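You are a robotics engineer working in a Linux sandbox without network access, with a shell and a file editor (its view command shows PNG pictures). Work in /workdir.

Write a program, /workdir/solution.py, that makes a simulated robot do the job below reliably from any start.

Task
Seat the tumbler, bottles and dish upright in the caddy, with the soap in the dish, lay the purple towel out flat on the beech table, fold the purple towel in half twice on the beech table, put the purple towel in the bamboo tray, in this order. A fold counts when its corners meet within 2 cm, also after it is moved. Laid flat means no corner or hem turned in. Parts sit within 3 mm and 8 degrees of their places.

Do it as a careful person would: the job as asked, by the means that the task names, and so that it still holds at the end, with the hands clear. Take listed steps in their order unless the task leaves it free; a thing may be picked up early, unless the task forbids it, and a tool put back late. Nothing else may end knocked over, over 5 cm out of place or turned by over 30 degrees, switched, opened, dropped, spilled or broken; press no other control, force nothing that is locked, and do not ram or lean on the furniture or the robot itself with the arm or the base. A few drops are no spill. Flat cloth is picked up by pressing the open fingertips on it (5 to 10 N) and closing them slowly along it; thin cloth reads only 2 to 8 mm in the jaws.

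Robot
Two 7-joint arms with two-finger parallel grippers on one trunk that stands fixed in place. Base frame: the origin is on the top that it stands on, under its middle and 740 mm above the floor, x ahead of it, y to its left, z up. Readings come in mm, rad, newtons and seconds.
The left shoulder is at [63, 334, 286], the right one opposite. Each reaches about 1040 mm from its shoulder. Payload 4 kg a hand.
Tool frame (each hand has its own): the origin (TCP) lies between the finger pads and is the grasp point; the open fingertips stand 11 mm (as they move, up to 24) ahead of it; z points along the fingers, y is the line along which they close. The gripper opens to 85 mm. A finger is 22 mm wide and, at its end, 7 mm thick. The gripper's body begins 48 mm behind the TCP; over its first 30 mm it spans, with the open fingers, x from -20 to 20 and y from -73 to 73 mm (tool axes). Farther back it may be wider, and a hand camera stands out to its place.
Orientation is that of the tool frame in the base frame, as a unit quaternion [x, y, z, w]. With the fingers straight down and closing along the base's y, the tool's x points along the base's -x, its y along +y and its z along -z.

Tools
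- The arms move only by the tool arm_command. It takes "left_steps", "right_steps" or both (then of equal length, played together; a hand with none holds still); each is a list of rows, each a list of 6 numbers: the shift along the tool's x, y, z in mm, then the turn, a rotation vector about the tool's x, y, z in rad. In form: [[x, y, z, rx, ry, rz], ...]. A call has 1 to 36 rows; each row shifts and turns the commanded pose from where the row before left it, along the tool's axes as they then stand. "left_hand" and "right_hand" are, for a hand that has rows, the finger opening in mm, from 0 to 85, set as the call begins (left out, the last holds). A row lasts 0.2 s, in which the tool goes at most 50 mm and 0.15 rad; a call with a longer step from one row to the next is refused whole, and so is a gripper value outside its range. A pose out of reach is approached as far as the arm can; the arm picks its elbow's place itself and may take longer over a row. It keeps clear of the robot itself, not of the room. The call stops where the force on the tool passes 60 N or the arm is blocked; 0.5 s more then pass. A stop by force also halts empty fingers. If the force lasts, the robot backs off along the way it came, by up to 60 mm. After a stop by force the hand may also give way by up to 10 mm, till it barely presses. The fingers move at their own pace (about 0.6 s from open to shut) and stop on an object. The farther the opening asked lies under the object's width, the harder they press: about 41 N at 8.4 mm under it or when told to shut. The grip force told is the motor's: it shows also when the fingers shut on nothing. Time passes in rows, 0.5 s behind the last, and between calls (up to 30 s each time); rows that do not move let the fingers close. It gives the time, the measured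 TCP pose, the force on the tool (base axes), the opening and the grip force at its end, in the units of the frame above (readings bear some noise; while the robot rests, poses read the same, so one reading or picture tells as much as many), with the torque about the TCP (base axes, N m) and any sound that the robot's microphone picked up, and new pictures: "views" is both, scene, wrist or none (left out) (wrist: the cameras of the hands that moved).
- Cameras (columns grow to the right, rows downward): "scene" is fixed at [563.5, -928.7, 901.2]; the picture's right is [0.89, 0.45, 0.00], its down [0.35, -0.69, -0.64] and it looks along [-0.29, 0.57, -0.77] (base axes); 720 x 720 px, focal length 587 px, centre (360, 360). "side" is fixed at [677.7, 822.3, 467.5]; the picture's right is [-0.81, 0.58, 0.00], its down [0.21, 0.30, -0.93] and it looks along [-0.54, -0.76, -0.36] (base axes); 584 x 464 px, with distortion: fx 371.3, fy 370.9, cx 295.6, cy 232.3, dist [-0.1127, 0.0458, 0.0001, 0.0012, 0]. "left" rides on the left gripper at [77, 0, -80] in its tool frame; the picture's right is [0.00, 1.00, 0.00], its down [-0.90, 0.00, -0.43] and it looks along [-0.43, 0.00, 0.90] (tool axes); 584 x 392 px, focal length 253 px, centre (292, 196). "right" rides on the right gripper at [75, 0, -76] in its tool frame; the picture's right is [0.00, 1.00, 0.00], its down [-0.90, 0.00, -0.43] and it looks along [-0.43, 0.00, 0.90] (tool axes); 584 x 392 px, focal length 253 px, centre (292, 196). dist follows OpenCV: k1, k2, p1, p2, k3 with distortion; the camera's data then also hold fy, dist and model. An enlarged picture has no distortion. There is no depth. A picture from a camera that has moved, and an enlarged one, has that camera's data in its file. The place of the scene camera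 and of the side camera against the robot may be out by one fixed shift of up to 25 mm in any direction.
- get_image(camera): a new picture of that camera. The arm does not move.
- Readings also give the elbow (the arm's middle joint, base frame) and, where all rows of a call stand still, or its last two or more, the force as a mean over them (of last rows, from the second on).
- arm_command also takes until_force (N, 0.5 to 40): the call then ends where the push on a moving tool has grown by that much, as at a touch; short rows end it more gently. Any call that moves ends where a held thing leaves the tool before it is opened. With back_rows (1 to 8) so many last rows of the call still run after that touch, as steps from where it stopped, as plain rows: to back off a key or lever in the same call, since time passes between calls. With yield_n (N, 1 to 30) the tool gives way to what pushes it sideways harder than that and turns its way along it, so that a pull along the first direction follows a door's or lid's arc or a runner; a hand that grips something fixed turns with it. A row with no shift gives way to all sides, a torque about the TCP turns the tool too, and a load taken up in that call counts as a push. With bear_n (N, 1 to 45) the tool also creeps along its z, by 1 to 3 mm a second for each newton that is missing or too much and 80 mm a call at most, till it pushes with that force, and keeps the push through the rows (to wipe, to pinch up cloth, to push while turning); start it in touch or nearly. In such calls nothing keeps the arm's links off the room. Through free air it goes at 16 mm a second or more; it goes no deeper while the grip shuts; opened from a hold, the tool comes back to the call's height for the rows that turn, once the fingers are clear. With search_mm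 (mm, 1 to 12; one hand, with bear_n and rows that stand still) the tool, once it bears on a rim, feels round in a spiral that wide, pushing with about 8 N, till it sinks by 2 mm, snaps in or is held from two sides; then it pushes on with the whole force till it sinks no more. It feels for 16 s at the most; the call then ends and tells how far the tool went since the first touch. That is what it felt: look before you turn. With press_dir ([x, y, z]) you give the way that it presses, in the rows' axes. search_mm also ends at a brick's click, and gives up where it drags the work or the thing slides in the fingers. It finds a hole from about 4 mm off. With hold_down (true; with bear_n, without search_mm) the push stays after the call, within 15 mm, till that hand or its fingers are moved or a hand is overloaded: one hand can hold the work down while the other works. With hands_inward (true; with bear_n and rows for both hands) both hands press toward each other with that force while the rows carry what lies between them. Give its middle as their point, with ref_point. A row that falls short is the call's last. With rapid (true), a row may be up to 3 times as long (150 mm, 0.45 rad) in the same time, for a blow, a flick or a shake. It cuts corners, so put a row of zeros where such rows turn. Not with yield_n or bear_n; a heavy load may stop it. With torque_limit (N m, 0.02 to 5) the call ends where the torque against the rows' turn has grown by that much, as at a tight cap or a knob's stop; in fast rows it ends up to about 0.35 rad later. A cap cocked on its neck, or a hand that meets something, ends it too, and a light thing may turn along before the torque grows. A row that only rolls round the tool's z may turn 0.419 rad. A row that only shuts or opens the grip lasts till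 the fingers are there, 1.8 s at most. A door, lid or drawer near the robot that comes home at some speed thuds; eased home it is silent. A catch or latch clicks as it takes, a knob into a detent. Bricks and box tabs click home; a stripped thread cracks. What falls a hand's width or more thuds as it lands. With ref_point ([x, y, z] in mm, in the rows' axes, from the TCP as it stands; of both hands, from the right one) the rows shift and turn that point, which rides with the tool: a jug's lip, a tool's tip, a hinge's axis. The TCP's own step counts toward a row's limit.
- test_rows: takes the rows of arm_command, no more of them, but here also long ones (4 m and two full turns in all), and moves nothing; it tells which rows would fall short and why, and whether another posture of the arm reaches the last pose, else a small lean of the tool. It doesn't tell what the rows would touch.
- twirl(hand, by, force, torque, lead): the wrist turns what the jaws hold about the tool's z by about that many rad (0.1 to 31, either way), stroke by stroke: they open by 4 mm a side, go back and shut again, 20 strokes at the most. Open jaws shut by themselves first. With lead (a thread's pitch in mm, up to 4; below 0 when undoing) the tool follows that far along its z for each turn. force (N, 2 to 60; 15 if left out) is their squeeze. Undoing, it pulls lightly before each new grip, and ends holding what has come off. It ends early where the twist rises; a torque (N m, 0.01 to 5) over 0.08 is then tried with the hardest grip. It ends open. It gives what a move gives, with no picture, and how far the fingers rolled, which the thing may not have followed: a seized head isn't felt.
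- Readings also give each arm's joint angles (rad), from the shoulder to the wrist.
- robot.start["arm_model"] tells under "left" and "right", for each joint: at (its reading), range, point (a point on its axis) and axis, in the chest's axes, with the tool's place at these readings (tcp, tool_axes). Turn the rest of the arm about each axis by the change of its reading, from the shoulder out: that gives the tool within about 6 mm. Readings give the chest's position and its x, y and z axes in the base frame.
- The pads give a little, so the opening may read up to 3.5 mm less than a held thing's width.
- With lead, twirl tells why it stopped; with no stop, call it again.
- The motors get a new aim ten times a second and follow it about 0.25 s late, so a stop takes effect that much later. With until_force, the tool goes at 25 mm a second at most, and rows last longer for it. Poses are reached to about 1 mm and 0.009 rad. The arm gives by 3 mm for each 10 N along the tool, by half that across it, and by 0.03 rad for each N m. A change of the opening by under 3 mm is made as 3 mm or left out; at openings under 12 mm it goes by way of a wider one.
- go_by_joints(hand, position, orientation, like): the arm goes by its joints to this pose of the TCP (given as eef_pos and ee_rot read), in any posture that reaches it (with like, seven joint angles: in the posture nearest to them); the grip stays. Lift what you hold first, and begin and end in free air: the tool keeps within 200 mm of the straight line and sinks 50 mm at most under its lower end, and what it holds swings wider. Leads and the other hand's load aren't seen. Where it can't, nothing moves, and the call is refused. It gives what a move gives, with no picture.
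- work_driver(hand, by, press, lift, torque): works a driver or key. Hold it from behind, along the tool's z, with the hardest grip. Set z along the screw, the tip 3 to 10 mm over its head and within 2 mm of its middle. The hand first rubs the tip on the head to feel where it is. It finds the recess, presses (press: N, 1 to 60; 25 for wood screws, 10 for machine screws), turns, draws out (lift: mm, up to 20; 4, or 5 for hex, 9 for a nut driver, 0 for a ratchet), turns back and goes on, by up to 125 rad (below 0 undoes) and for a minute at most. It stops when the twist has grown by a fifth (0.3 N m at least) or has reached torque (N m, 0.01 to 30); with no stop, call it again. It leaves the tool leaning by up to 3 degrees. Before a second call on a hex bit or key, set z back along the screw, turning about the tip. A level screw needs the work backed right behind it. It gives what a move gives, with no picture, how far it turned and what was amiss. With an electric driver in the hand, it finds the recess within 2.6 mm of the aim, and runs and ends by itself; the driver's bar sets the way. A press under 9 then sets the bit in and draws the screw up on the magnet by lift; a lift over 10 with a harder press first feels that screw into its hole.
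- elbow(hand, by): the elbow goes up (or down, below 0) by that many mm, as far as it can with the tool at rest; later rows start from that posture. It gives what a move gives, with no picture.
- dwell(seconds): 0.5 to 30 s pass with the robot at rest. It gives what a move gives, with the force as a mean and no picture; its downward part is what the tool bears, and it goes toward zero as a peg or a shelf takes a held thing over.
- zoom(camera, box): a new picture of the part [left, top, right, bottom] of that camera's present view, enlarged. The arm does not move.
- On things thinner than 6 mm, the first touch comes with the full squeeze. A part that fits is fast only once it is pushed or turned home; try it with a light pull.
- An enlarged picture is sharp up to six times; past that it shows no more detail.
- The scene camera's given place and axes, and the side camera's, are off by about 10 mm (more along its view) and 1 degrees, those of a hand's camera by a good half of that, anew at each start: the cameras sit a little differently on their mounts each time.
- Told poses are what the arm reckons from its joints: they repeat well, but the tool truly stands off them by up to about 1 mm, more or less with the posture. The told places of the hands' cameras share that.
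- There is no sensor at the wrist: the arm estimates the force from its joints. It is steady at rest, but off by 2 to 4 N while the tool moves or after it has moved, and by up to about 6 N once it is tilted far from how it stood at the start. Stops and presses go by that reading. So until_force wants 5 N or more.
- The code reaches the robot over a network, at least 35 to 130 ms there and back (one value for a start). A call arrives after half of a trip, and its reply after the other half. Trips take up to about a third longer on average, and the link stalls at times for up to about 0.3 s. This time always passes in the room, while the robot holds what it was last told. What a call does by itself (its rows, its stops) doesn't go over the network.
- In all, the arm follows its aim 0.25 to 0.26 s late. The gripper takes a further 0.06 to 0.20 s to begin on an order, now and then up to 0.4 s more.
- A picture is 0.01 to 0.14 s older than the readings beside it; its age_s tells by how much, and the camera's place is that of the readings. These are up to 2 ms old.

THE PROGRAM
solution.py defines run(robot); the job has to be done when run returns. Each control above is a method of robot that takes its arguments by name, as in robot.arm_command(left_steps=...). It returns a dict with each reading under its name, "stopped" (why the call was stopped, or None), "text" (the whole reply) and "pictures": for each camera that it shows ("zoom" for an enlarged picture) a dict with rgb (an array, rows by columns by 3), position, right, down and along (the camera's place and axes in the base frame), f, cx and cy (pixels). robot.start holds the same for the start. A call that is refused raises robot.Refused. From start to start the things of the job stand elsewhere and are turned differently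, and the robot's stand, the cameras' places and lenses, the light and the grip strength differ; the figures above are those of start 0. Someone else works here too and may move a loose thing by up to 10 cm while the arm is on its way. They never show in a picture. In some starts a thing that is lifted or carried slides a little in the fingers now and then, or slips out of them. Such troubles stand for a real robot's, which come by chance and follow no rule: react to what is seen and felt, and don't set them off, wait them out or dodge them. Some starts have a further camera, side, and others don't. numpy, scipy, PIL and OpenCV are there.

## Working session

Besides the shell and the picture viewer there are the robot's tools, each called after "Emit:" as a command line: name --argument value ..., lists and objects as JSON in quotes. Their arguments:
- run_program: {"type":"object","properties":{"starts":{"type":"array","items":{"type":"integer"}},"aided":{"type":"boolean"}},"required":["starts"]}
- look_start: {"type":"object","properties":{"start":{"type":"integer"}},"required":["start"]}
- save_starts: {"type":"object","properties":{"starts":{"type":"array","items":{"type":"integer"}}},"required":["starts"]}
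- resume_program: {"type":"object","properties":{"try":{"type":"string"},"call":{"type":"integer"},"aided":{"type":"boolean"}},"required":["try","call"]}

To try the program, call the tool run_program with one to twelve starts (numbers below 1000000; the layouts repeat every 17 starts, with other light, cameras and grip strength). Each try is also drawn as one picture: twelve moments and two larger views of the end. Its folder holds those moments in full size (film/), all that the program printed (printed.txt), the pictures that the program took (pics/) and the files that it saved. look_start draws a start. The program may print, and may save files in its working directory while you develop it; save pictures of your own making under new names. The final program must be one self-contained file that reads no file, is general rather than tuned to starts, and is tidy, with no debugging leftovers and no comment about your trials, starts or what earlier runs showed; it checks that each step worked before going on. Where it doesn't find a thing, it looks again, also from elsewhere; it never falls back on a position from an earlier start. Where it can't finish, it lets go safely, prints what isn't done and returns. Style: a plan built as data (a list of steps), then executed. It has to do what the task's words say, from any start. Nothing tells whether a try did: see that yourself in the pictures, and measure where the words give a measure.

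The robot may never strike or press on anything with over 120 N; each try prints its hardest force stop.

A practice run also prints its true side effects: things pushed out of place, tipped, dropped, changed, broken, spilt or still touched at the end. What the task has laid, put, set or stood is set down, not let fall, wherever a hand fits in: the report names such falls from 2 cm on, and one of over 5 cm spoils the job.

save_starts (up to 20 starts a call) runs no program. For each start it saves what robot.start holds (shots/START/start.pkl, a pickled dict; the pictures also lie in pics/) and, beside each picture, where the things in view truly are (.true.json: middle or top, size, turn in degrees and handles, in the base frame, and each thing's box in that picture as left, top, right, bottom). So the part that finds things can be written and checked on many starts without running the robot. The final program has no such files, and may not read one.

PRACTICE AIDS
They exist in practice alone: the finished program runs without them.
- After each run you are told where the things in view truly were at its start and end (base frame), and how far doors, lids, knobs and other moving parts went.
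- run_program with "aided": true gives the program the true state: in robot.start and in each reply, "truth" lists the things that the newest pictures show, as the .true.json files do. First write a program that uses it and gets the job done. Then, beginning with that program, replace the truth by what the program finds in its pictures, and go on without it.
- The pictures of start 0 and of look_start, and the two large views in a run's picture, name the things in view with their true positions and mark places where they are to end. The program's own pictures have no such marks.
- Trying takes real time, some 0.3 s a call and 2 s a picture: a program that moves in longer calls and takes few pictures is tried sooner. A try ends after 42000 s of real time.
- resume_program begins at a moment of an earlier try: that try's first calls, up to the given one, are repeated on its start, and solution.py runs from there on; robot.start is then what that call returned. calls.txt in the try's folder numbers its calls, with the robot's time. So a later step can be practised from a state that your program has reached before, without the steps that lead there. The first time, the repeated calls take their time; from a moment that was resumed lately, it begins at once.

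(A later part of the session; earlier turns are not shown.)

```bash
cd /workdir; cat dev/p3_towel.py
```

```text
# ---------------------------------------------------------------- seeing the towel

TOWEL_LONG, TOWEL_SHORT, CLOTH = 497., 300., 4.

# A convex corner of an outline: where it is, its angle, its index on the outline and the directions of its sides.
Corner = namedtuple('Corner', 'point angle index sides')


class Edge(namedtuple('Edge', 'start end whole')):
    """A straight stretch of an outline, with the cloth on its left; `whole` if it is a full side of the towel."""

    @property
    def size(self):
        return length(self.end - self.start)

    @property
    def outward(self):
        return -across(unit(self.end - self.start))


def cloth_mask(view):
    """The patch of purplish pixels that holds the most surely purple ones."""
    red, green, blue = view.logs()
    sure = ndimage.binary_opening((red + blue - 2 * green > 0.3) & (blue > red - 0.05), iterations=2)
    likely = ndimage.binary_opening((red + blue - 2 * green > 0.22) & (blue > green - 0.02) & (red > green + 0.03))
    labels, _ = ndimage.label(sure | likely)
    areas = np.bincount(labels[sure], minlength=1)
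    if areas.max() < 600:
        raise Trouble('the towel is not in view')
    return ndimage.binary_fill_holes(labels == areas.argmax())


def tip_ray(view, distance):
    """The line of sight to the middle of the lowest finger's length of a hanging cloth."""
    rays = view.ray(np.argwhere(cloth_mask(view))[:, ::-1])
    lowest = rays[np.argmin(rays[:, 2] / length(rays[:, :2]))]
    return unit(rays[length(rays - lowest) < 42 / distance].mean(axis=0))


def meeting_point(origins, rays):
    """The point nearest to some lines of sight, and its greatest distance from one of them."""
    aside = np.eye(3) - np.einsum('ni,nj->nij', rays, rays)
    point = np.linalg.solve(aside.sum(axis=0), np.einsum('nij,nj->i', aside, origins))
    return point, length(np.einsum('nij,nj->ni', aside, point - origins)).max()


def shading_steps(image):
    """The sharp part of an image's slope along its rows."""
    return ndimage.gaussian_filter(image, 1.4, order=(0, 1)) - ndimage.gaussian_filter(image, (1.4, 4), order=(0, 1))


class Outline:
    """The outline of the purple cloth in a view, taken as lying at the given height."""

    SPACING = 2.

    def __init__(self, view, height=CLOTH):
        self.view, self.height = view, height
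        contours, _ = cv2.findContours(cloth_mask(view).astype(np.uint8), cv2.RETR_EXTERNAL, cv2.CHAIN_APPROX_NONE)
        pixels = max(contours, key=len)[::-1, 0].astype(float)
        pixels = self._sharpened(ndimage.gaussian_filter1d(pixels, 1., axis=0, mode='wrap'))
        points = view.on_plane(pixels, height)[:, :2]
        if cross(points, np.roll(points, -1, axis=0)).sum() < 0:
            points = points[::-1]
        points = np.vstack([points, points[:1]])
        arc = np.r_[0, np.cumsum(length(np.diff(points, axis=0)))]
        self.points = np.array([np.interp(np.arange(0, arc[-1], self.SPACING), arc, c) for c in points.T]).T
        self.seen = view.clear(view.pixel(lifted(self.points, height)))
        moments = cv2.moments(self.points.astype(np.float32))
        self.area = moments['m00']
        self.middle = np.array([moments['m10'], moments['m01']]) / self.area

    def _sharpened(self, pixels):
        """Moves each outline pixel to where the colour changes most."""
        rgb = cv2.GaussianBlur(self.view.rgb.astype(np.float32), (0, 0), 0.8)
        tint = (rgb[..., 2] - rgb[..., 1]) / (rgb.sum(axis=2) + 30)
        normal = across(unit(np.roll(pixels, -2, axis=0) - np.roll(pixels, 2, axis=0)))
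        offsets = np.arange(-3, 3.1, 0.5)
        change = np.abs(np.gradient(sample(tint, pixels[:, None] + offsets[:, None] * normal[:, None]), axis=1)) ** 2
        shift = change @ offsets / (change.sum(axis=1) + 1e-9)
        return pixels + ndimage.gaussian_filter1d(shift, 1., mode='wrap')[:, None] * normal

    def along(self, index, start, stop):
        """Indices of the outline from `start` to `stop` mm past an index (before it, where negative)."""
        steps = np.arange(abs(start), abs(stop) + 1, self.SPACING) * np.sign(stop) / self.SPACING
        return (index + steps.astype(int)) % len(self.points)

    def inward(self, index, span=50):
        """The direction that halves the outline's angle at an index."""
        ends = self.points[[self.along(index, span, span)[0], self.along(index, span, -span)[0]]]
        back, ahead = unit(ends - self.points[index])[::-1]
        return direction(bearing(ahead) + (bearing(back) - bearing(ahead)) % 360 / 2)

    def depth(self, point):
        """How far inside the outline a point lies."""
        return cv2.pointPolygonTest(self.points.astype(np.float32), tuple(map(float, point)), True)

    def corners(self, least, most):
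        """Sharp convex corners with straight edges."""
        before, after = (np.roll(self.points, k, axis=0) - self.points for k in (12, -12))
        bend = np.degrees(np.arctan2(cross(after, before), np.sum(after * before, axis=1))) % 360
        found = []
        for index in np.flatnonzero((bend == ndimage.minimum_filter1d(bend, 25, mode='wrap')) & (bend < 135)):
            sides = [self.along(index, 8, reach) for reach in (50, -50)]
            if not all(self.seen[side].all() for side in sides):
                continue
            lines = [fit_line(self.points[side]) for side in sides]
            (p, u, rough_u), (q, v, rough_v) = lines
            angle = np.degrees(np.arccos(np.clip(u @ v, -1, 1)))
            if not least < angle < most or max(rough_u, rough_v) > 2.:
                continue
            point = p + u * cross(q - p, v) / cross(u, v)
            if length(point - self.points[index]) < 9:
                found.append(Corner(point, angle, index, (u, v)))
        return found

    def straight_run(self, index, way, tolerance=10.):
        """Where the outline stops running straight from an index, forward or back (way 1 or -1)."""
        indices = self.along(index, 8, way * 540)
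        for count in range(20, len(indices), 2):
            points = self.points[indices[:count]]
            chord = unit(points[-1] - points[0])
            if np.abs(cross(chord, points - points[0])).max() > tolerance or not self.seen[indices[count]]:
                break
        return self.points[indices[count - 6]]

    def seam(self, start, way):
        """How sharply the shading steps across the line from a point on, as it does along the edge of an upper layer."""
        grid = start + np.arange(30, 110, 2)[:, None, None] * way + np.arange(-16, 16, 0.5)[:, None] * across(way)
        shade = sample(self.view.logs(0.6).mean(axis=0), self.view.pixel(lifted(grid, self.height + CLOTH)))
        return np.median(np.abs(shading_steps(shade)).max(axis=1))

    def edges(self):
        """The straight stretches that begin at a square corner and are long enough to hold the towel by."""
        corners, found = self.corners(75, 105), []
        for corner, way in product(corners, (1, -1)):
            end = self.straight_run(corner.index, way)
            mates = [c.point for c in corners if length(c.point - end) < 30]
            end = mates[0] if mates else end
            size = length(end - corner.point)
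            whole = bool(mates) and min(abs(size - TOWEL_LONG), abs(size - TOWEL_SHORT)) < 15
            if size > 190:
                found.append(Edge(*(corner.point, end)[::way], whole))
        return found

    def rectangle(self):
        """The least rectangle round the outline: middle, direction of its side nearest to x, and its two sizes."""
        middle, sizes, angle = cv2.minAreaRect(self.points.astype(np.float32))
        quarters = round(angle / 90)
        return np.array(middle), direction(angle - 90 * quarters), np.array(sizes[::-1] if quarters % 2 else sizes)

    def quadrangle(self):
        """Where the lines along the four sides meet: the rear right corner, then on round to the left."""
        middle, way, sizes = self.rectangle()
        local, lines = (self.points - middle) @ np.column_stack([way, across(way)]), []
        for axis, sign in ((0, -1), (1, -1), (0, 1), (1, 1)):
            side = (sign * local[:, axis] > 0) & (np.abs(local[:, 1 - axis]) < sizes[1 - axis] / 2 - 30)
            lines.append(fit_line(self.points[side])[:2])
        return np.array([p + u * cross(q - p, v) / cross(u, v) for (p, u), (q, v) in zip(lines, lines[1:] + lines[:1])])

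    def is_oblong(self, sizes, slack):
        """Whether the outline is a rectangle of these sizes, the first along x, with all its corners out."""
        if not self.seen.all() or np.abs(self.rectangle()[2] - sizes).max() > 40:
            return False
        corners = self.quadrangle()
        sides = np.roll(corners, -1, axis=0) - corners
        strays = np.abs([cross(unit(side), self.points - corner) for side, corner in zip(sides, corners)]).min(axis=0)
        NOTE('oblong', length(sides), np.diff(length(corners[:2] - corners[2:])), strays.max(), np.array([-self.depth(c) for c in corners]))
        return max(np.abs(length(sides) - np.tile(sizes, 2)).max(), strays.max(), *(-self.depth(c) - 2 for c in corners),
                   np.ptp(length(corners[:2] - corners[2:])) / 2.5) < slack


def track(points, shift, outlines):
    """Points of a cloth's rim have slid by about `shift`: returns a function that tells where any point has gone."""
    middle = points.mean(axis=0)
    shown = [outline.view.clear(outline.view.pixel(lifted(points + shift, outline.height)), 12) for outline in outlines]

    def moved(change, what):
        return middle + shift + change[:2] + (what - middle) @ turn((0, 0, change[2]))[:2, :2].T

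    def misses(change):
        depths = [outline.depth(point) for outline, use in zip(outlines, shown) for point in moved(change, points[use])]
        return np.r_[depths, change / (10, 10, 2)]

    def slopes(change):
        return np.column_stack([misses(change + step) - misses(change - step) for step in np.eye(3)]) / 2

    change = np.zeros(3)
    for scale in (15, 3):
        change = least_squares(misses, change, slopes, loss='cauchy', f_scale=scale).x
    NOTE('track', change, np.sum(shown, axis=1), np.mean(np.abs(misses(change)) < 3))
    return partial(moved, change)


def layer_corners(view, corner, sides, height):
    """The corners of a folded cloth's layers that show in a close view from above, measured along `sides`, the top layer's
    first. Its edges are the innermost sharp steps in the shading; the other layers show as tips of the outline."""
    scale, slants = np.arange(-20, 80, 0.5), np.arange(-0.3, 0.31, 0.02)
    grid = np.stack(np.meshgrid(scale, scale, indexing='ij'), axis=-1)
    pixels = view.pixel(lifted(corner + grid @ sides, height))
    cloth, shade = sample(cloth_mask(view).astype(float), pixels) > 0.5, sample(view.logs(0.6).mean(axis=0), pixels)
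    shade[~ndimage.binary_erosion(cloth, iterations=2, border_value=1)] = np.median(shade[cloth]) - 0.6
    rows, edges = np.flatnonzero(np.abs(scale - 35) < 18), []
    for image in (shade.T, shade):
        lines = np.arange(len(scale))[:, None, None] + slants[:, None] * (rows - rows.mean())
        strength = np.abs(sample(shading_steps(image), np.stack(np.broadcast_arrays(lines, rows), axis=-1)).mean(axis=-1))
        first = max(np.flatnonzero(strength.max(axis=1) > 0.011).max() - 10, 0)
        line, slant = np.unravel_index(strength[first:].argmax(), strength[first:].shape)
        edges.append((scale[first + line] - 35 * slants[slant], slants[slant]))
    (a, slant_a), (b, slant_b) = edges
    tips = [grid[cloth][np.argmin(grid[cloth] @ direction(angle))] for angle in range(20, 71, 10)]
    points = np.vstack([np.linalg.solve([[1, -slant_a], [-slant_b, 1]], [a, b]), *tips])
    NOTE('spread', points[0], np.unique(points[1:], axis=0).tolist())
    return points


def fit_line(points):
    """A point of the best line, its direction from the first point to the last, and the points' scatter about it."""
    middle = points.mean(axis=0)
    way = np.linalg.svd(points - middle, full_matrices=False)[2][0]
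    way = way * np.sign(way @ (points[-1] - points[0]))
    return middle, way, cross(way, points - middle).std()


# ---------------------------------------------------------------- handling the towel

FINGERTIP = 23.     # ahead of the TCP
PINCH_OPENING, PINCH_FORCE, HEM_INSET = 60, 9, 42.
STACK_OPENING, TOP_LAYER_OPENING = 80, 50
STACK_SLIDE = 48.
DRAWN = 30.     # how far a pinch at an edge draws the cloth in
HALVED, QUARTERED = (247., 300.), (249., 153.)
CORNERS_APART = 19.5
ROCK, STROKE = 5., 24.
TRAY_INSIDE, TRAY_FLOOR = np.array([288., 188.]), 6.
UPRIGHT = np.zeros(2)
FLAT_REAR = 64.
HANG_X, HANG_Y, HANG_HEIGHT, TIP_HEIGHT = 440., -50., 775., 240.

# A fold carries the edge between the `near` corners (the right hand's, then the left's) over onto the `far` ones. The
# hands pinch at `grips` and let go at `aims`, each given as (inward from its corner, along the edge toward the left hand).
# `fullness` shapes their arc. The outer layer of the second fold has the longer way round and falls short; the first
# fold is laid a little askew, which shares that out between the upper and the lower half of the stack.
Fold = namedtuple('Fold', 'layers near far opening grips aims fullness')
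FIRST_FOLD = Fold(1, (1, 2), (0, 3), 60, ((24.5, 16), (24.5, -16)), ((69, 4), (62, -18)), (0.96, 0.85, 0.9, 0.8, 0.8, 1))
SECOND_FOLD = Fold(2, (2, 3), (1, 0), STACK_OPENING, ((28, 28), (28, -16)), ((73.5, 34), (73.5, -9)), (0.96, 0.92, 0.9, 0.93, 0.97, 1))


def fingertip(pose):
    return pose.position + FINGERTIP * pose.axes[:, 2]


def level(hand, position, roll, tilt=90., swing=0.):
    """A pose that points toward the other arm's side, with the camera below (roll 0) or above (roll 180)."""
    return Pose(np.array(position, float), 180 + swing + SIDE[hand] * (90 - roll), tilt * direction(swing - 90 * SIDE[hand]))


def from_the_front(hang, x, y):
    """Legs that hang a cloth down before the table and draw it over the front edge till the hands are at (x, y)."""
    up = [(TABLE_FRONT - 30, y, hang + 45)] + 4 * [(TABLE_FRONT + 55, y, hang + 45)] + [(TABLE_FRONT + 55, y, hang - 50)]
    out = [(TABLE_FRONT + 40 - hang + slope * share * hang, y, share * hang) for share, slope in ((0.7, 0.85), (0.47, 0.7), (0.24, 0.6))]
    return up, out + [(x + 50, y, CLOTH + 36), (x - 3, y, CLOTH + 24), (x, y, CLOTH + 8)]


def with_a_sweep(hang, start, end):
    """Legs that hang a cloth over `start`, brush its hem along the table, and draw it down till the hands are at `end`."""
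    start, end = np.array(start, float), np.array(end, float)
    way = unit(end - start)
    return ([(*(start + 60 * way), hang + 50), (*start, hang + 35)],
            [(*(start + 100 * way), hang - 35), (*(end - 30 * way), CLOTH + 36), (*(end + 3 * way), CLOTH + 24), (*end, CLOTH + 8)])


class TowelWork:
    """Works the towel in the free lane of the table between the caddy (at y = low) and the tray (at y = high)."""
< truncated lines 276-565 >
... paths[hand].append(pose._replace(position=pose.position + 11 * np.sin(np.radians(length(pose.lean))) * UP))
        return paths

    def plan_abreast(self, span, *legs, holding=None):
        """Paths for legs of stations, each with its lean, with the hands turned as suits them best; empty if none do."""
        plans = []
        for flips in ({LEFT: a, RIGHT: b + 20 * (holding == RIGHT)} for a, b in product((0, 180), repeat=2)):
            try:
                paths = [self.abreast(stations, span - 3 * (n > 0), flips, tip, n == 0) for n, (stations, tip) in enumerate(legs)]
            except Trouble:
                continue
            if holding and abs(wrap(paths[0][holding][0].yaw - self.arms.pose(holding).yaw)) > 90:
                continue
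            poses = {hand: [pose for path in paths for pose in path[hand]] for hand in HANDS}
            twist = np.abs(np.unwrap([[last_joint(hand, p) for p in poses[hand]] for hand in HANDS], period=360)).max()
            if twist < 160:
                plans.append((twist / 10 + sum(length(path[hand][-1].lean) for path in paths for hand in HANDS), paths))
        return min(plans, key=lambda plan: plan[0], default=(0, []))[1]

    def plan_hold(self, points, final, legs, thickness=CLOTH, holding=None, lift=100, tip=UPRIGHT):
        """Plans to pinch the towel across the line through two points and to carry it along legs of places;
        `final` is then the bearing from the right hand to the left."""
        first = final + wrap(2 * (bearing(points[1] - points[0]) - final)) / 2
        middle = np.mean(points, axis=0)
        legs = [([(np.array(place[:2]), place[2], final) for place in places], UPRIGHT) for places in legs]
        legs[0][0][:0] = [(middle, lift, first)] if lift else []
        down = [(middle, z, first) for z in (200, 50, thickness - 1)]
        return self.plan_abreast(length(points[1] - points[0]), (down, tip), *legs, holding=holding)

    def take(self, plan, holding=None, **pinching):
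        """Carries out the first two legs of a plan: the pinch and the lift."""
        if not plan:
            raise Trouble('the hands cannot take this hold')
        if not holding:
            self.park_both()
        self.pinch({hand: path for hand, path in plan[0].items() if hand != holding}, **pinching)
        self.carry(plan[1], rest=3)

    def drape(self, plan, follow, **taking):
        self.take(plan, **taking)
        self.carry(plan[2], step=30)
        self.release(HANDS, PINCH_OPENING + 10, follow)

    # ---- laying flat

    def hem_points(self, outline, edge):
        """The places nearest to an edge's ends where both fingers land on cloth that lies on the table."""
        along, inward, points = unit(edge.end - edge.start), -edge.outward, []
        for end, way in ((edge.start, along), (edge.end, -along)):
            for distance in range(16, 130, 4):
                rim = outline.points[np.argmin(length(outline.points - end - distance * way)
                                               + 3 * np.abs((outline.points - end) @ way - distance))]
                point = rim + HEM_INSET * inward
                fingers = [point + k * PINCH_OPENING / 2 * inward for k in (-1, 1)]
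                if outline.depth(fingers[1]) > 12 and all(self.is_free(f, 0) for f in fingers):
                    points.append(point)
                    break
        return points if len(points) == 2 and length(points[1] - points[0]) > 165 else None

    def plan_lay(self, points, edge):
        """Plans to hang the towel from a short edge and lay it out along x, with that hem hanging over the table's front."""
        along = unit(edge.end - edge.start)
        y = self.flat_y + np.sign(along[1]) * ((np.mean(points, axis=0) - (edge.start + edge.end) / 2) @ along)
        hang = TOWEL_LONG - HEM_INSET - PINCH_OPENING / 2
        return self.plan_hold(points, 90, with_a_sweep(hang, (115, max(y, -80)), (TABLE_FRONT + 20, y)))

    def draw_back(self, edge):
        """Presses two fingertips on the towel near its rear edge and slides it into its place."""
        arms, along = self.arms, unit(edge.start - edge.end)
        down, back = {}, {}
        for hand in HANDS:
            start = (edge.start + edge.end) / 2 - 35 * across(along) + 100 * SIDE[hand] * along
            end = np.array([FLAT_REAR + 35, self.flat_y + 100 * SIDE[hand]])
            last = arms.reachable(hand, (*end, CLOTH + 4), 180, lean=np.array([-15., 0.]), ahead=FINGERTIP)
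            down[hand] = [last._replace(position=last.position + (*(start - end), rise)) for rise in (150, 40, 2)]
            back[hand] = np.r_[end - start, 0]
        self.park_both()
        arms.move(down, openings={hand: 0 for hand in HANDS})
        arms.grip({hand: 0 for hand in HANDS}, rows=2, bear_n=8)
        arms.move({hand: arms.pose(hand)._replace(position=arms.position(hand) + back[hand]) for hand in HANDS},
                  step=10, bear_n=8)
        self.rise(HANDS)

    def spread(self):
        """Brings the towel a stage nearer to lying flat, by the means that suits how it lies."""
        outline = self.outline()
        edges = [edge for edge in outline.edges() if edge.size < TOWEL_SHORT + 25 and outline.area > 90000]
        NOTE('edges', *[(e.start.round().tolist(), e.end.round().tolist(), e.whole) for e in edges])
        self.slack += 0.2
        self.expect(330, self.flat_y)
        self.folded &= outline.area < 85000
        for edge in edges:
            if (edge.whole and edge.outward[0] < -0.9 and max(edge.start[0], edge.end[0]) > FLAT_REAR + 12
                    and outline.points[:, 0].max() > TABLE_FRONT + 5):
                return self.draw_back(edge)
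        for edge in sorted(edges, key=lambda e: -2 * e.whole - e.size / 1000 - 1.2 * e.outward[0]):
            points = self.lays < 2 and self.hem_points(outline, edge)
            plan = points and self.plan_lay(points, edge)
            if plan:
                self.lays += 1
                return self.drape(plan, (30, 0))
        return self.open_up(outline)

    def is_flat(self):
        outline = self.outline()
        return (outline.is_oblong((TOWEL_LONG, TOWEL_SHORT - 3), 7 + self.slack)
                and outline.points[:, 0].max() < TABLE_FRONT + 12)

    # ---- folding

    def fold_over(self, fold, pull=(0., 0.)):
        """Pinches an edge, draws the towel along by `pull`, and lays the edge where the opposite one is then seen."""
        arms, height = self.arms, fold.layers * CLOTH
        outline = self.outline(height)
        near, far = outline.quadrangle()[[fold.near, fold.far], :]
        way, line = unit(np.mean(far - near, axis=0)), unit(far[1] - far[0])
        points, goals, drawn = near + np.dot(fold.grips, (way, line)), far + np.dot(fold.aims, (-way, line)), pull - DRAWN * way
        start, end = points.mean(axis=0) + pull, goals.mean(axis=0) + drawn
        crease, radius = (start + end) / 2, length(end - start) / 2
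        arc = [(*(crease - share * radius * np.cos(angle) * way), share * radius * np.sin(angle) + rise)
               for angle, share, rise in zip(np.radians([30, 60, 90, 120, 150, 180]), fold.fullness,
                                             np.linspace(2 * height, 11 * fold.layers + 12, 6))]
        plan = self.plan_hold(points, bearing(line), (arc[:3], arc[3:]), height, lift=0, tip=2.5 * fold.layers * way)
        self.expect(*(crease + radius * way * 0.65))
        self.take(plan, opening=fold.opening, force=PINCH_FORCE + fold.layers - 1)
        rim = outline.points[(outline.points - far[1]) @ way > -45]
        moved = track(rim[::3], drawn, [Outline(arms.view(hand), height) for hand in HANDS])
        shifts = {hand: np.r_[goal - fingertip(plan[2][hand][-1])[:2], 0] for hand, goal in zip((RIGHT, LEFT), moved(goals))}
        NOTE('far', *moved(far), 'shifts', *shifts.values())
        self.carry({hand: [offset(pose, shifts[hand]) for pose in plan[2][hand]] for hand in HANDS}, step=20)
        self.folded, self.lays = True, 0
        self.overhang = np.inf
        self.brush_open(way, {LEFT: 11 * fold.layers + 1, RIGHT: 15 * fold.layers - 3})
        laid = self.outline(1.5 * height + 2).quadrangle()[fold.far, :]
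        NOTE('overhang', *(laid - moved(far)))
        self.overhang = length(laid - moved(far))[fold.layers - 1:].max()

    def brush_open(self, way, tops):
        """Lets go of the hem that the pinch has turned up, and turns it down like a page with the shut fingers."""
        arms = self.arms
        arms.grip({hand: PINCH_OPENING for hand in HANDS}, rows=2)
        poses = arms.poses()

        def stroke(*stations):
            return {hand: [arms.reachable(hand, (*(fingertip(pose)[:2] + ahead * way), tops[hand] + rise), pose.yaw,
                                          lean=pose.lean, ahead=FINGERTIP)
                           for ahead, rise in stations] for hand, pose in poses.items()}
        arms.move(stroke((0, 47), (-33, 47)), step=25)
        LOOK(arms)
        arms.grip({hand: 0 for hand in HANDS})
        arms.move(stroke((-33, 1), (-5, 1), (25, 8), (50, 11), (85, 7)), step=10)
        LOOK(arms)
        self.rise(HANDS)

    def fold_lengthwise(self):
        """Folds the front half back, after drawing the towel so far forward that the fold comes to lie near the table's edge."""
        rear = self.outline().quadrangle()[[0, 3]].mean(axis=0)
        self.fold_over(FIRST_FOLD, (TABLE_FRONT - HALVED[0] - DRAWN - 30, self.fold_y) - rear)
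        self.even_out((3, 0), 2 * CLOTH, 17)

    def is_halved(self):
        outline = self.outline(2 * CLOTH)
        return (outline.is_oblong(HALVED, 16 + self.slack) and outline.points[:, 1].max() < self.high - 28
                and self.corners_meet((3, 0), 2 * CLOTH))

    def fold_across(self):
        self.fold_over(SECOND_FOLD)
        self.even_out((0,), 4 * CLOTH, 16)

    def is_quartered(self):
        return self.outline(3 * CLOTH).is_oblong(QUARTERED, 15 + self.slack) and self.corners_meet((0,), 4 * CLOTH)

    # ---- where the corners meet

    def corner_frame(self, index, height):
        """A corner of the folded towel's outline, numbered as in its quadrangle, and the directions of its two sides."""
        corners = self.outline(height).quadrangle()
        return corners[index], unit(corners[[(index + 1) % 4, index - 1]] - corners[index])

    def corner_gap(self, index, height):
        """Looks straight down on a corner, and returns the greatest distance between the layers' corners there."""
        if index not in self.corners:
            arms, (corner, sides) = self.arms, self.corner_frame(index, height)
            hand, lean = self.onlooker(self.outline(height).middle), np.array([0., 12.])
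            place = np.r_[corner, 330] - tool_axes(270, lean) @ arms.lenses[hand].origin
            arms.move({hand: arms.reachable(hand, place, 270, lean=lean), OTHER[hand]: self.park(OTHER[hand])},
                      openings={hand: WIDE_OPEN}, rest=1)
            view = arms.view(hand, lifted(corner + (30 + 50 * CUBE[:, :2]) @ sides, height))
            self.corners[index] = layer_corners(view, corner, sides, height)
            NOTE('corner', index, corner + self.corners[index][0] @ sides)
        return length(self.corners[index][:, None] - self.corners[index]).max()

    def corners_meet(self, indices, height):
        return self.overhang < CORNERS_APART - 3 and all(self.corner_gap(index, height) < CORNERS_APART for index in indices)

    def draw_out(self, index, height):
        """Walks the top layer toward the corner that lies farthest from its own. The hand rests on its outer finger
        while the inner one gathers some cloth, and then on the inner one while the outer spreads that out."""
        arms, (corner, sides), (top, *others) = self.arms, self.corner_frame(index, height), self.corners[index]
        short = unit(max(others - top, key=length))
        way, spot = unit(short @ sides), corner + (top + 18 + PINCH_OPENING / 2 * np.abs(short)) @ sides
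        hand = self.onlooker(self.outline(height).middle)
        yaw = easier_yaw(hand, spot, bearing(way) + 90)

        def rocked(point, angle):
            return arms.reachable(hand, point, yaw, across(way), angle * way, FINGERTIP)
        self.expect(*self.spot)
        arms.move({hand: [rocked((*spot, 1.5 * height + rise), -ROCK) for rise in (120, 12, -4)]}, openings={hand: PINCH_OPENING})
        for angle, opening, slide in ((-ROCK, PINCH_OPENING - STROKE, STROKE / 2), (ROCK, PINCH_OPENING, STROKE / 4)):
            arms.move({hand: rocked(fingertip(arms.pose(hand)), angle)}, rest=2, bear_n=8)
            arms.move({hand: offset(arms.pose(hand), np.r_[slide * way, 0])}, rest=2, openings={hand: opening}, bear_n=8)
        self.rise([hand])

    def even_out(self, indices, height, gap):
        """Draws the top layer out where its corners fall short by more than `gap`, unless the fold is past mending."""
        for index in 4 * indices:
            if self.overhang < CORNERS_APART and self.outline(height).area < 85000 and gap < self.corner_gap(index, height) < 42:
                self.draw_out(index, height)

    # ---- into the tray

    def put_in(self):
        """Pinches the folded towel along its last fold, and draws it down into the tray with its hems trailing."""
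        arms, (middle, along, sizes) = self.arms, self.outline(4 * CLOTH).rectangle()
        self.park_both()
        self.find_tray()
        centre, axis, aside = self.tray.position[:2], self.tray.axes[:2, 0], self.tray.axes[:2, 1]
        spot = middle + (sizes[1] / 2 - 55 - STACK_SLIDE) * across(along)
        legs = [[(*(centre + y * aside), z) for y, z in leg] for leg in ([(-62, 105)], [(-56, 78), (-36, 56), (-8, 36), (7, 23)])]
        plans = (self.plan_hold(spot + np.outer((-apart, apart), along), bearing(sign * axis), legs, 4 * CLOTH + 2)
                 for apart, sign in product((85, 95, 105), (1, -1)))
        plan = next(filter(None, plans), [])
        self.expect(*middle)
        self.take(plan, opening=STACK_OPENING, force=PINCH_FORCE + 3, slide=np.r_[-STACK_SLIDE * across(along), 0])
        self.expect(*centre)
        self.carry(plan[2], step=10)
        for opening, shift, drop in ((0, 0, 0), (40, 11, 2), (60, 10, 4), (STACK_OPENING, 9, 7)):   # draws out what was pinched up
            with suppress(Slip):
                arms.move({hand: offset(arms.pose(hand), (*(shift * aside), -drop)) for hand in HANDS}, step=6, rest=2,
                          openings={hand: opening for hand in HANDS}, bear_n=PINCH_FORCE + 4)
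        self.rise(HANDS)
        self.even_out((0,), TRAY_FLOOR + 4 * CLOTH, 14)

    def is_in_tray(self):
        outline = self.outline(TRAY_FLOOR + 3 * CLOTH)
        NOTE('in tray', *outline.rectangle(), outline.area)
        return (self.within_tray(outline.points, -4) and np.abs(outline.rectangle()[2] - QUARTERED).max() < 40
                and self.corners_meet((0,), TRAY_FLOOR + 4 * CLOTH))
```

```bash
cd /workdir; sed -n 274,568p dev/p3_towel.py; cat dev/p4_plan.py
```

```text
class TowelWork:
    """Works the towel in the free lane of the table between the caddy (at y = low) and the tray (at y = high)."""

    def __init__(self, arms):
        self.arms, self.tray = arms, None
        self.low = self.high = self.middle = self.flat_y = self.fold_y = 0.
        self.spot, self.view = None, None       # where the towel is expected, and its picture if it has lain still since
        self.corners = {}                       # where its layers' corners were seen in that time
        self.hangs = self.lays = 0              # how often it has been hung up, and laid out since then
        self.folded = False
        self.overhang = 0.                      # how far the last fold juts out over the corners that it hides
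        self.slack = 0.                         # added to what the checks allow, as the tries go by

    # ---- looking

    def mark_out(self, caddy):
        """Finds the tray and the lane, and has the hands keep off the caddy from now on."""
        self.low = caddy.place(CUBE * caddy.kind.size / 2)[:, 1].max()
        self.arms.move({RIGHT: self.arms.reachable(RIGHT, (400, self.low - 100, 330), 180)})
        self.arms.obstacles = np.vstack([TRUNK_SHAPE] + [balls(*caddy.place([(-110, 0, z), (110, 0, z)]), 42) for z in (14, 64)])
        self.find_tray()
        self.spot = (330, self.flat_y)

    def find_tray(self):
        """Looks for the tray where it was last seen, then from further places."""
        arms, views = self.arms, []
        first = self.tray.position[:2] if self.tray else np.array([390., 250.])
        for shifts in (((0, 70), (0, -40)), ((-60, 230), (40, -170))):
            for shift in shifts:
                arms.move({LEFT: arms.reachable(LEFT, (*(first + shift), 340), 270)}, openings={LEFT: WIDE_OPEN}, rest=1)
                views.append(arms.view(LEFT))
            tray, share = find_rims(TRAY, views)
            NOTE('tray', tray.position, bearing(tray.axes[:, 0]), share)
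            if share > 0.5:
                break
        else:
            raise Trouble('the tray was not found')
        self.tray = Thing(TRAY, tray.position * (1, 1, 0), turn((0, 0, wrap(2 * bearing(tray.axes[:, 0])) / 2)))
        self.high = self.tray.points[:, 1].min() - 3
        self.middle = (self.low + self.high) / 2
        self.flat_y = float(np.clip(-60., self.low + 180, self.high - 165))
        self.fold_y = float(np.clip(-50., self.low + 230, self.high - 192))

    def has_lane(self):
        return self.tray is not None and self.high - self.low > TOWEL_SHORT + 40

    def park(self, hand):
        return self.arms.reachable(hand, (400, self.middle + 340 * SIDE[hand], 330), 180)

    def park_both(self):
        self.arms.move({hand: self.park(hand) for hand in HANDS})
        for hand in HANDS:
            self.arms.straighten(hand)

    def is_parked(self):
        return all(length(self.arms.position(hand) - self.park(hand).position) < 30 for hand in HANDS)

    def onlooker(self, spot):
        return LEFT if spot[1] > self.high - 100 else RIGHT

    def survey(self):
        """The view that shows most of the towel, taken with the hands empty."""
        arms, spot, outlines = self.arms, self.spot, []
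        spares = [(430, self.high), (430, self.low), (200, self.middle), (330, self.middle)]
        for yaw, height in ((270, 370), (180, 420), (270, 440), (180, 440), (270, 440)):
            hand = self.onlooker(spot)
            arms.move({hand: arms.reachable(hand, (*(spot - 20 * direction(yaw)), height), yaw), OTHER[hand]: self.park(OTHER[hand])},
                      openings={hand: WIDE_OPEN})
            try:
                outlines.append(Outline(arms.view(hand)))
            except Trouble:
                spares.append(spares.pop(0))
                spot = spares[-1]
                continue
            if outlines[-1].seen.all() or len(outlines) == 3:
                break
            spot = np.clip(outlines[-1].middle, (220, self.low), (480, self.high + 100))
        if not outlines:
            raise Trouble('the towel was not found')
        return max(outlines, key=lambda outline: (outline.seen.all(), outline.area)).view

    def outline(self, height=CLOTH):
        self.view = self.view or self.survey()
        return Outline(self.view, height)

    def expect(self, x, y):
        """Notes that the towel is about to be moved to there."""
        self.spot, self.view, self.corners = (x, y), None, {}

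    def is_free(self, point, margin):
        return self.low + margin < point[1] < self.high - margin and 60 + margin < point[0] < TABLE_FRONT - margin

    def within_tray(self, points, margin):
        return np.all(np.abs((points - self.tray.position[:2]) @ self.tray.axes[:2, :2]) < TRAY_INSIDE / 2 - margin)

    # ---- holding

    def holds(self, hand):
        return 0.9 < self.arms.opening(hand) < 45

    def carry(self, paths, step=35., **options):
        self.arms.move(paths, step=step, **options)
        if not all(self.holds(hand) for hand in paths):
            raise Trouble('the cloth slipped out')

    def pinch(self, paths, opening=PINCH_OPENING, force=PINCH_FORCE, slide=np.zeros(3)):
        """Brings the open fingertips down along the paths, presses them on the cloth and shuts them.
        With a `slide`, the hands come down that far short of the paths and make it up as they shut."""
        arms = self.arms
        paths = {hand: [offset(pose, -slide) for pose in path] for hand, path in paths.items()}
        for extra in (0, 4, 7):
            arms.move(paths, openings={hand: opening + extra for hand in paths})
            arms.grip({hand: opening + extra for hand in paths}, rows=2, bear_n=force + extra)
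            if slide.any():
                arms.move({hand: offset(arms.pose(hand), slide) for hand in paths}, step=25, rest=3,
                          openings={hand: 0 for hand in paths}, bear_n=force + extra)
            else:
                arms.grip({hand: 0 for hand in paths}, bear_n=force + extra)
            paths = {hand: [arms.shifted(hand, 20 * UP), path[-1]] for hand, path in paths.items()
                     if not 1.8 < arms.opening(hand) < 45}
            if not paths:
                return
        raise Trouble('the jaws caught no cloth')

    def release(self, hands, opening=WIDE_OPEN, follow=(0., 0.)):
        """Lets go, moving by `follow` as the fingers open and keeping the lower finger off the table, and rises."""
        arms = self.arms
        arms.move({hand: arms.shifted(hand, (*follow, opening / 2 * abs(arms.axes(hand)[2, 1]))) for hand in hands},
                  step=10, rest=2, openings={hand: opening for hand in hands})
        self.rise(hands)

    def rise(self, hands):
        paths = {hand: [self.arms.shifted(hand, 70 * UP), self.arms.in_the_open(hand, 260)] for hand in hands}
        for _ in range(3):
            with suppress(Slip):    # cloth that clings to an open finger ends the move as it comes off
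                return self.arms.move(paths)

    def withdraw(self, hands):
        """Opens and parks some hands one by one; a hand that is hemmed in waits for the other."""
        arms = self.arms
        for hand in 2 * sorted(hands, key=lambda h: -arms.position(h)[2]):
            with suppress(Trouble):
                arms.move({hand: offset(arms.pose(hand), max(0, 200 - arms.position(hand)[2]) * UP)}, openings={hand: WIDE_OPEN})
                arms.move({hand: self.park(hand)})

    def put_down(self):
        """Lowers whatever cloth the hands hold onto the lane, lets go and takes the hands away."""
        arms = self.arms
        self.expect(*self.spot)
        holding = [hand for hand in HANDS if self.holds(hand)]
        if holding and max(arms.position(hand)[2] for hand in holding) > 90:
            self.withdraw(set(HANDS) - set(holding))
            aside = min(130, length(arms.position(LEFT) - arms.position(RIGHT)) / 2) * (len(holding) - 1)
            self.expect(370, self.middle)
            with suppress(Trouble):
                arms.move({hand: [arms.reachable(hand, (370, self.middle + aside * SIDE[hand], z), 180 + 90 * SIDE[hand] * (aside > 0))
                                  for z in (420, 70)] for hand in holding}, step=35)
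        if holding:
            arms.grip({hand: 60 for hand in holding})
        self.withdraw(HANDS)

    # ---- from a heap to a towel folded along its diagonal

    def hang_from(self, outline):
        """One hand pinches the towel and holds it up: a heap at another end at each try, a folded towel
        by its top layer where the corners meet. Returns that hand."""
        arms = self.arms
        way, inset, height, opening = (225, 70, 18, TOP_LAYER_OPENING) if self.folded else (137 * self.hangs, 40, 12, PINCH_OPENING)
        self.hangs, self.lays, self.folded = self.hangs + (not self.folded), 0, False
        spots = {index: outline.points[index] + inset * outline.inward(index) for index in range(0, len(outline.points), 3)}
        free = [index for index, spot in spots.items() if self.is_free(spot, 40) or self.within_tray(spot, 48)]
        if not free:
            raise Trouble('no part of the towel lies free')
        index = max(free, key=lambda i: outline.points[i] @ direction(way))
        hand = LEFT if length(spots[index] - SHOULDER[LEFT][:2]) < 690 else RIGHT
        yaw = easier_yaw(hand, spots[index], bearing(outline.inward(index)))
        floor, top = (TRAY_FLOOR, 480) if self.within_tray(spots[index], 0) else (0, 330)
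        self.park_both()
        self.pinch({hand: [arms.reachable(hand, (*spots[index], z + floor), yaw, direction(yaw), ahead=FINGERTIP)
                           for z in (180, 60, height)]}, opening)
        self.carry({hand: [arms.at_height(hand, top), level(hand, (HANG_X, HANG_Y, HANG_HEIGHT), 180)]}, rest=4)
        return hand

    def take_tip(self, hand):
        """Takes the lowest tip of the towel that hangs from the other hand, and returns the distance between the grips."""
        arms, holder, side = self.arms, OTHER[hand], SIDE[hand]

        def sight(shift):
            arms.move({hand: level(hand, (HANG_X + shift, HANG_Y + 190 * side, TIP_HEIGHT + 55), 0)},
                      openings={hand: WIDE_OPEN}, rest=1)
            view = arms.view(hand)
            return view.origin, tip_ray(view, 270)

        for swing in (0, 0, 35, 35, -35, -35):
            if swing:
                self.carry({holder: level(holder, arms.position(holder), 180, swing=swing)}, rest=8)
            origin, ray = sight(0)
            rise = TIP_HEIGHT - origin[2] - ray[2] * (HANG_Y - origin[1]) / ray[1]
            lift = np.clip(arms.position(holder)[2] + (max(rise, -130) if rise < 25 else rise + 30), 470, HANG_HEIGHT + 40)
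            self.carry({holder: level(holder, (HANG_X, HANG_Y, lift), 180, swing=swing)}, rest=2)
            if rise < -130 and lift > 470:
                continue
            tip, miss = meeting_point(*map(np.array, zip(sight(-80), sight(80))))
            if miss > 12 or length(tip - (HANG_X, HANG_Y, TIP_HEIGHT)) > 150 or tip[2] < 200:
                continue
            arms.move({hand: [level(hand, tip + (0, back * side, 0), 0) for back in (110, 50, -5)]}, step=30)
            arms.grip({hand: 0})
            if self.holds(hand):
                return length(arms.position(hand) - arms.position(holder))
        raise Trouble('the hanging tip was not caught')

    def hand_over(self, hand, distance):
        """Both hands hold the towel: this one takes it up, and the other lets go."""
        arms, other, aside = self.arms, OTHER[hand], max(60., 0.25 * distance)
        self.carry({hand: [level(hand, (HANG_X, HANG_Y + aside * SIDE[hand], 520), 90),
                           level(hand, (HANG_X, HANG_Y, HANG_HEIGHT), 180)],
                    other: [level(other, (HANG_X, HANG_Y + aside * SIDE[other], 520), 90),
                            level(other, (HANG_X, HANG_Y + 1.6 * aside * SIDE[other], HANG_HEIGHT - 0.65 * distance), 0, 70)]})
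        arms.grip({other: WIDE_OPEN})
        arms.move({other: arms.pose(other)._replace(position=arms.position(other) - 50 * arms.axes(other)[:, 2])}, rest=3)

    def lay_diagonal(self, distance):
        """The hands hold opposite corners: the towel is drawn out and laid down doubled, which bares a short edge."""
        arms, angle = self.arms, 72
        line, ahead = direction(angle), direction(angle - 90)
        yaws = {LEFT: angle + 180, RIGHT: angle + 40}
        end = np.array([400, max(self.low + 80, -260)])
        self.carry({hand: arms.reachable(hand, (400, -20 + 0.36 * distance * SIDE[hand], 480), yaws[hand],
                                         lean=np.array([0., -35. * SIDE[hand]])) for hand in HANDS})

        def places(*stations):
            return {RIGHT: [arms.reachable(RIGHT, (*(end - back * ahead), z), yaws[RIGHT]) for back, z in stations],
                    LEFT: [arms.reachable(LEFT, (*(end - back * ahead + (distance - 8) * line), max(z, 70)), yaws[LEFT])
                           for back, z in stations]}
        self.carry(places((200, 420), (280, 350)), rest=3)
        self.carry(places((280, 290), (240, 235), (110, 110), (0, 42)))
        self.release([LEFT])

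    def lay_by_ear(self):
        """The right hand holds a corner of the doubled towel: the left takes the next one, and they lay the towel out."""
        arms, held = self.arms, self.arms.position(RIGHT)[:2]
        arms.move({LEFT: arms.reachable(LEFT, (*(held + (-90, 270)), 260), 270)}, openings={LEFT: WIDE_OPEN})
        outline = Outline(arms.view(LEFT))
        ears = [corner for corner in outline.corners(70, 110)
                if 140 < length(corner.point - held) < TOWEL_SHORT + 10 and self.is_free(corner.point, 40)]
        if not ears:
            raise Trouble('no corner lies next to the held one')
        ear = min(ears, key=lambda corner: corner.point[0])
        along, inward = sorted(ear.sides, key=lambda side: side @ (ear.point - held))
        point, hang = ear.point + 16 * along + HEM_INSET * inward, TOWEL_LONG - 50
        plan = self.plan_hold([point, point + 250 * along], 82, from_the_front(hang, FLAT_REAR + 45, self.flat_y), holding=RIGHT)
        for leg, hand in product(plan[1:], HANDS):      # the pinch lies farther down the towel than the other grip
            leg[hand] = [offset(pose, -20 * SIDE[hand] * min(pose.position[2] / hang, 1) * UP) for pose in leg[hand]]
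        notch = outline.straight_run(ear.index, 1 if inward is ear.sides[0] else -1, 5.)
        NOTE('seams', outline.seam(notch, unit(held - notch)) * 1000, outline.seam(notch, inward) * 1000)
        if plan and outline.seam(notch, unit(held - notch)) > 3 * outline.seam(notch, inward):
            # The corner is the lower layer's, so the long edge would hang folded in; turning the hands swings it open.
            for hand, spin in ((LEFT, 33), (RIGHT, -60)):
                above, place = plan[1][hand][1], (TABLE_FRONT - 40, self.flat_y) + 121 * SIDE[hand] * direction(115)
                plan[1][hand][2:2] = 6 * [arms.reachable(hand, (*place, above.position[2]), above.yaw + spin)]
        self.drape(plan, (-10, 0), holding=RIGHT)

    def open_up(self, outline):
        """A hanging towel ends in a corner, and one that hangs from a corner ends in the opposite one."""
        hand = OTHER[self.hang_from(outline)]
        distance = self.take_tip(hand)
        for _ in range(5):
            self.hand_over(hand, distance)
            hand = OTHER[hand]
            distance = self.take_tip(hand)
            if distance > 495 and hand == LEFT:
                self.lay_diagonal(distance)
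                return self.lay_by_ear()
        raise Trouble('no two opposite corners were caught')

    # ---- two hands side by side

    def abreast(self, stations, span, flips, tip=(0., 0.), pinching=False):
        """Paths for the fingertips of both hands; a station is the place midway and the bearing from right to left."""
        paths = {hand: [] for hand in HANDS}
        for point, height, angle in stations:
            line = direction(angle)
            for spread in range(0, 31, 5):
                poses = {hand: self.arms.reachable(hand, (*(point + SIDE[hand] * span / 2 * line), height),
                                                   angle + flips[hand], line if pinching else None,
                                                   tip - SIDE[hand] * spread * line, FINGERTIP) for hand in HANDS}
                if arms_gap(poses) > 15:
                    break
            else:
                raise Trouble('the hands would touch')
            for hand, pose in poses.items():
                paths[hand].append(pose._replace(position=pose.position + 11 * np.sin(np.radians(length(pose.lean))) * UP))
        return paths

    def plan_abreast(self, span, *legs, holding=None):


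# ---------------------------------------------------------------- the plan

# A step of the job. `is_done` checks its result, and `recover` frees the hands after trouble. A step that
# `builds_on` the one before needs that one's result to hold when it is tried again.
Step = namedtuple('Step', 'name act is_done recover tries builds_on', defaults=[False])
SETBACKS = (Trouble, ArithmeticError, LookupError, ValueError, cv2.error)     # the others come of useless pictures
CALIBRATION_SPOTS = {RIGHT: np.array([350., -480., 380.]), LEFT: np.array([380., 60., 380.])}


def make_plan(arms):
    caddy, towel = CaddyWork(arms), TowelWork(arms)
    return [
        Step('calibrate the hand cameras', partial(arms.calibrate, CALIBRATION_SPOTS), arms.is_calibrated, arms.lift_clear, 3),
        Step('find the caddy and its parts', caddy.measure_up, caddy.is_measured, arms.lift_clear, 3),
        *[Step(f'seat part {count} of 6 in the caddy', caddy.seat_next, partial(caddy.has_seated, count), caddy.recover, 8)
          for count in range(1, 7)],
        Step('find the tray', lambda: towel.mark_out(caddy.caddy), towel.has_lane, arms.lift_clear, 3),
        Step('lay the towel out flat', towel.spread, towel.is_flat, towel.put_down, 30),
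        Step('fold the towel in half', towel.fold_lengthwise, towel.is_halved, towel.put_down, 8, builds_on=True),
        Step('fold the towel in half again', towel.fold_across, towel.is_quartered, towel.put_down, 8, builds_on=True),
        Step('put the towel in the tray', towel.put_in, towel.is_in_tray, towel.put_down, 6, builds_on=True),
        Step('free the view of the caddy', towel.park_both, towel.is_parked, arms.lift_clear, 3),
        Step('see that the parts still sit in the caddy', caddy.look_over, partial(caddy.has_seated, 6), caddy.recover, 4),
        Step('take the hands clear', towel.park_both, towel.is_parked, arms.lift_clear, 3)]


def holds(step):
    try:
        return step.is_done()
    except SETBACKS as trouble:
        print(f'Check of "{step.name}": {trouble}')
        return False


def execute(plan):
    """Carries out the steps, each till its check holds. Returns those that could not be done."""
    index, tries = 0, Counter()
    while index < len(plan) and tries[index] < plan[index].tries:
        step = plan[index]
        tries[index] += 1
        try:
            step.act()
        except SETBACKS as trouble:
            print(f'Step "{step.name}": {trouble}')
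            NOTE('TROUBLE', trouble)
            with suppress(*SETBACKS):
                step.recover()
        if holds(step):
            index += 1
            continue
        while plan[index].builds_on and not holds(plan[index - 1]):
            index -= 1
    return plan[index:]


def run(robot):
    arms = Arms(robot)
    undone = execute(make_plan(arms))
    if undone:
        arms.lift_clear()
        print('Not done: ' + '; '.join(step.name for step in undone) + '.')
    else:
        print('The job is done.')
```

Emit:
resume_program --try "031_start24" --call 160 --aided true

```text
start 24: the program ran to its end; ended at 389 s after 40 calls; force stops 0; side effects: none; picture: runs/032_start24/film.png
truly, at the start (base frame, mm): bamboo caddy middle [370.0, -411.0, 22.0], turned 90.0 degrees; teal tumbler middle [185.0, -505.0, 47.0], turned 109.0 degrees; travel bottle middle [266.0, -497.0, 47.0], turned -24.0 degrees; travel bottle middle [285.0, -561.0, 47.0], turned -46.0 degrees; travel bottle middle [456.0, -633.0, 15.0], turned -1.0 degrees; china soap dish middle [509.0, -516.0, 15.0], turned 104.0 degrees; pink guest soap middle [386.0, -509.0, 20.0], turned 103.0 degrees; purple towel middle [302.0, -131.0, 22.0], its own corners [[408.0, -120.0, 3.0], [247.0, -200.0, 3.0], [180.0, -143.0, 14.0], [431.0, -62.0, 5.0]], 25% lying open; beech table top [180.0, -105.0, 0.0], turned 90.0 degrees; towel tray top [400.0, 258.0, 6.0], turned 89.0 degrees; boot dryer key middle [-136.0, -840.0, 190.0], slid to -0.0 (shut 0.0, open 4.0); bamboo tray middle [400.0, 258.0, 18.0], turned 89.0 degrees; grey parts board middle [370.0, -475.0, 3.0], turned 90.0 degrees
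truly, at the end (base frame, mm): bamboo caddy middle [370.0, -411.0, 22.0], turned 90.0 degrees; teal tumbler middle [185.0, -505.0, 47.0], turned 109.0 degrees; travel bottle middle [266.0, -497.0, 47.0], turned -24.0 degrees; travel bottle middle [285.0, -561.0, 47.0], turned -46.0 degrees; travel bottle middle [456.0, -633.0, 15.0], turned -1.0 degrees; china soap dish middle [509.0, -516.0, 15.0], turned 104.0 degrees; pink guest soap middle [386.0, -509.0, 20.0], turned 103.0 degrees; purple towel middle [392.0, 240.0, 21.0], its own corners [[282.0, 170.0, 17.0], [281.0, 170.0, 9.0], [269.0, 194.0, 28.0], [281.0, 178.0, 23.0]], 24% lying open; beech table top [180.0, -105.0, 0.0], turned 90.0 degrees; towel tray top [400.0, 258.0, 6.0], turned 89.0 degrees; bamboo tray middle [400.0, 258.0, 18.0], turned 89.0 degrees; grey parts board middle [370.0, -475.0, 3.0], turned 90.0 degrees
truly, parts that move: boot dryer key slides from 0 (shut) to 4 (open) mm: -0 at the start, -0 to -0 on the way, -0 at the end
start L1 (278,198) 21 (2,-6) 34 (2,-18) 41 (1,11) z [9, 15, 23, 31] max 18
  closed L1 (278,196) 21 (2,-6) 34 (3,-20) 41 (0,14) z [9, 16, 23, 25] max 20
  rocked L1 (280,189) 21 (2,-5) 34 (4,-18) 41 (-1,12) z [9, 15, 24, 30] max 18
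GO 60 36 (3, 11) 8 L1 (283,176) 21 (3,-5) 34 (7,-18) 41 (-3,13) z [9, 15, 24, 32] max 19
  closed L1 (283,185) 21 (3,-5) 34 (6,-20) 41 (-3,15) z [9, 14, 20, 18] max 21
  rocked L1 (284,176) 21 (2,-1) 34 (6,-18) 41 (-4,27) z [9, 17, 22, 26] max 29
GO 60 36 (3, 15) 8 L1 (284,171) 21 (2,-1) 34 (8,-14) 41 (-6,20) z [9, 16, 23, 30] max 22
  closed L1 (283,173) 21 (2,0) 34 (8,-17) 41 (-6,26) z [9, 18, 22, 19] max 27
  rocked L1 (283,172) 21 (2,-1) 34 (7,-18) 41 (-6,28) z [9, 17, 21, 26] max 30
GO 52 32 (3, 11) 8 L1 (283,170) 21 (2,0) 34 (8,-12) 41 (-6,19) z [9, 17, 23, 30] max 21
back L1 (281,170) 21 (2,0) 34 (9,-16) 41 (-7,25) z [9, 17, 24, 28] max 27
  closed L1 (281,176) 21 (1,0) 34 (9,-17) 41 (-9,29) z [9, 18, 21, 17] max 31
  rocked L1 (281,176) 21 (1,-1) 34 (8,-18) 41 (-9,31) z [9, 18, 21, 22] max 34
GO 60 36 (0, 11) 12 L1 (281,170) 21 (2,0) 34 (11,-14) 41 (-10,22) z [9, 17, 24, 29] max 25
  closed L1 (282,176) 21 (1,0) 34 (12,-15) 41 (-12,25) z [9, 15, 19, 16] max 28
  rocked L1 (280,177) 21 (1,-1) 34 (11,-18) 41 (-11,30) z [9, 17, 21, 20] max 33
GO 70 46 (3, 10) 8 L1 (281,170) 21 (1,0) 34 (12,-16) 41 (-12,24) z [9, 17, 23, 28] max 27
```

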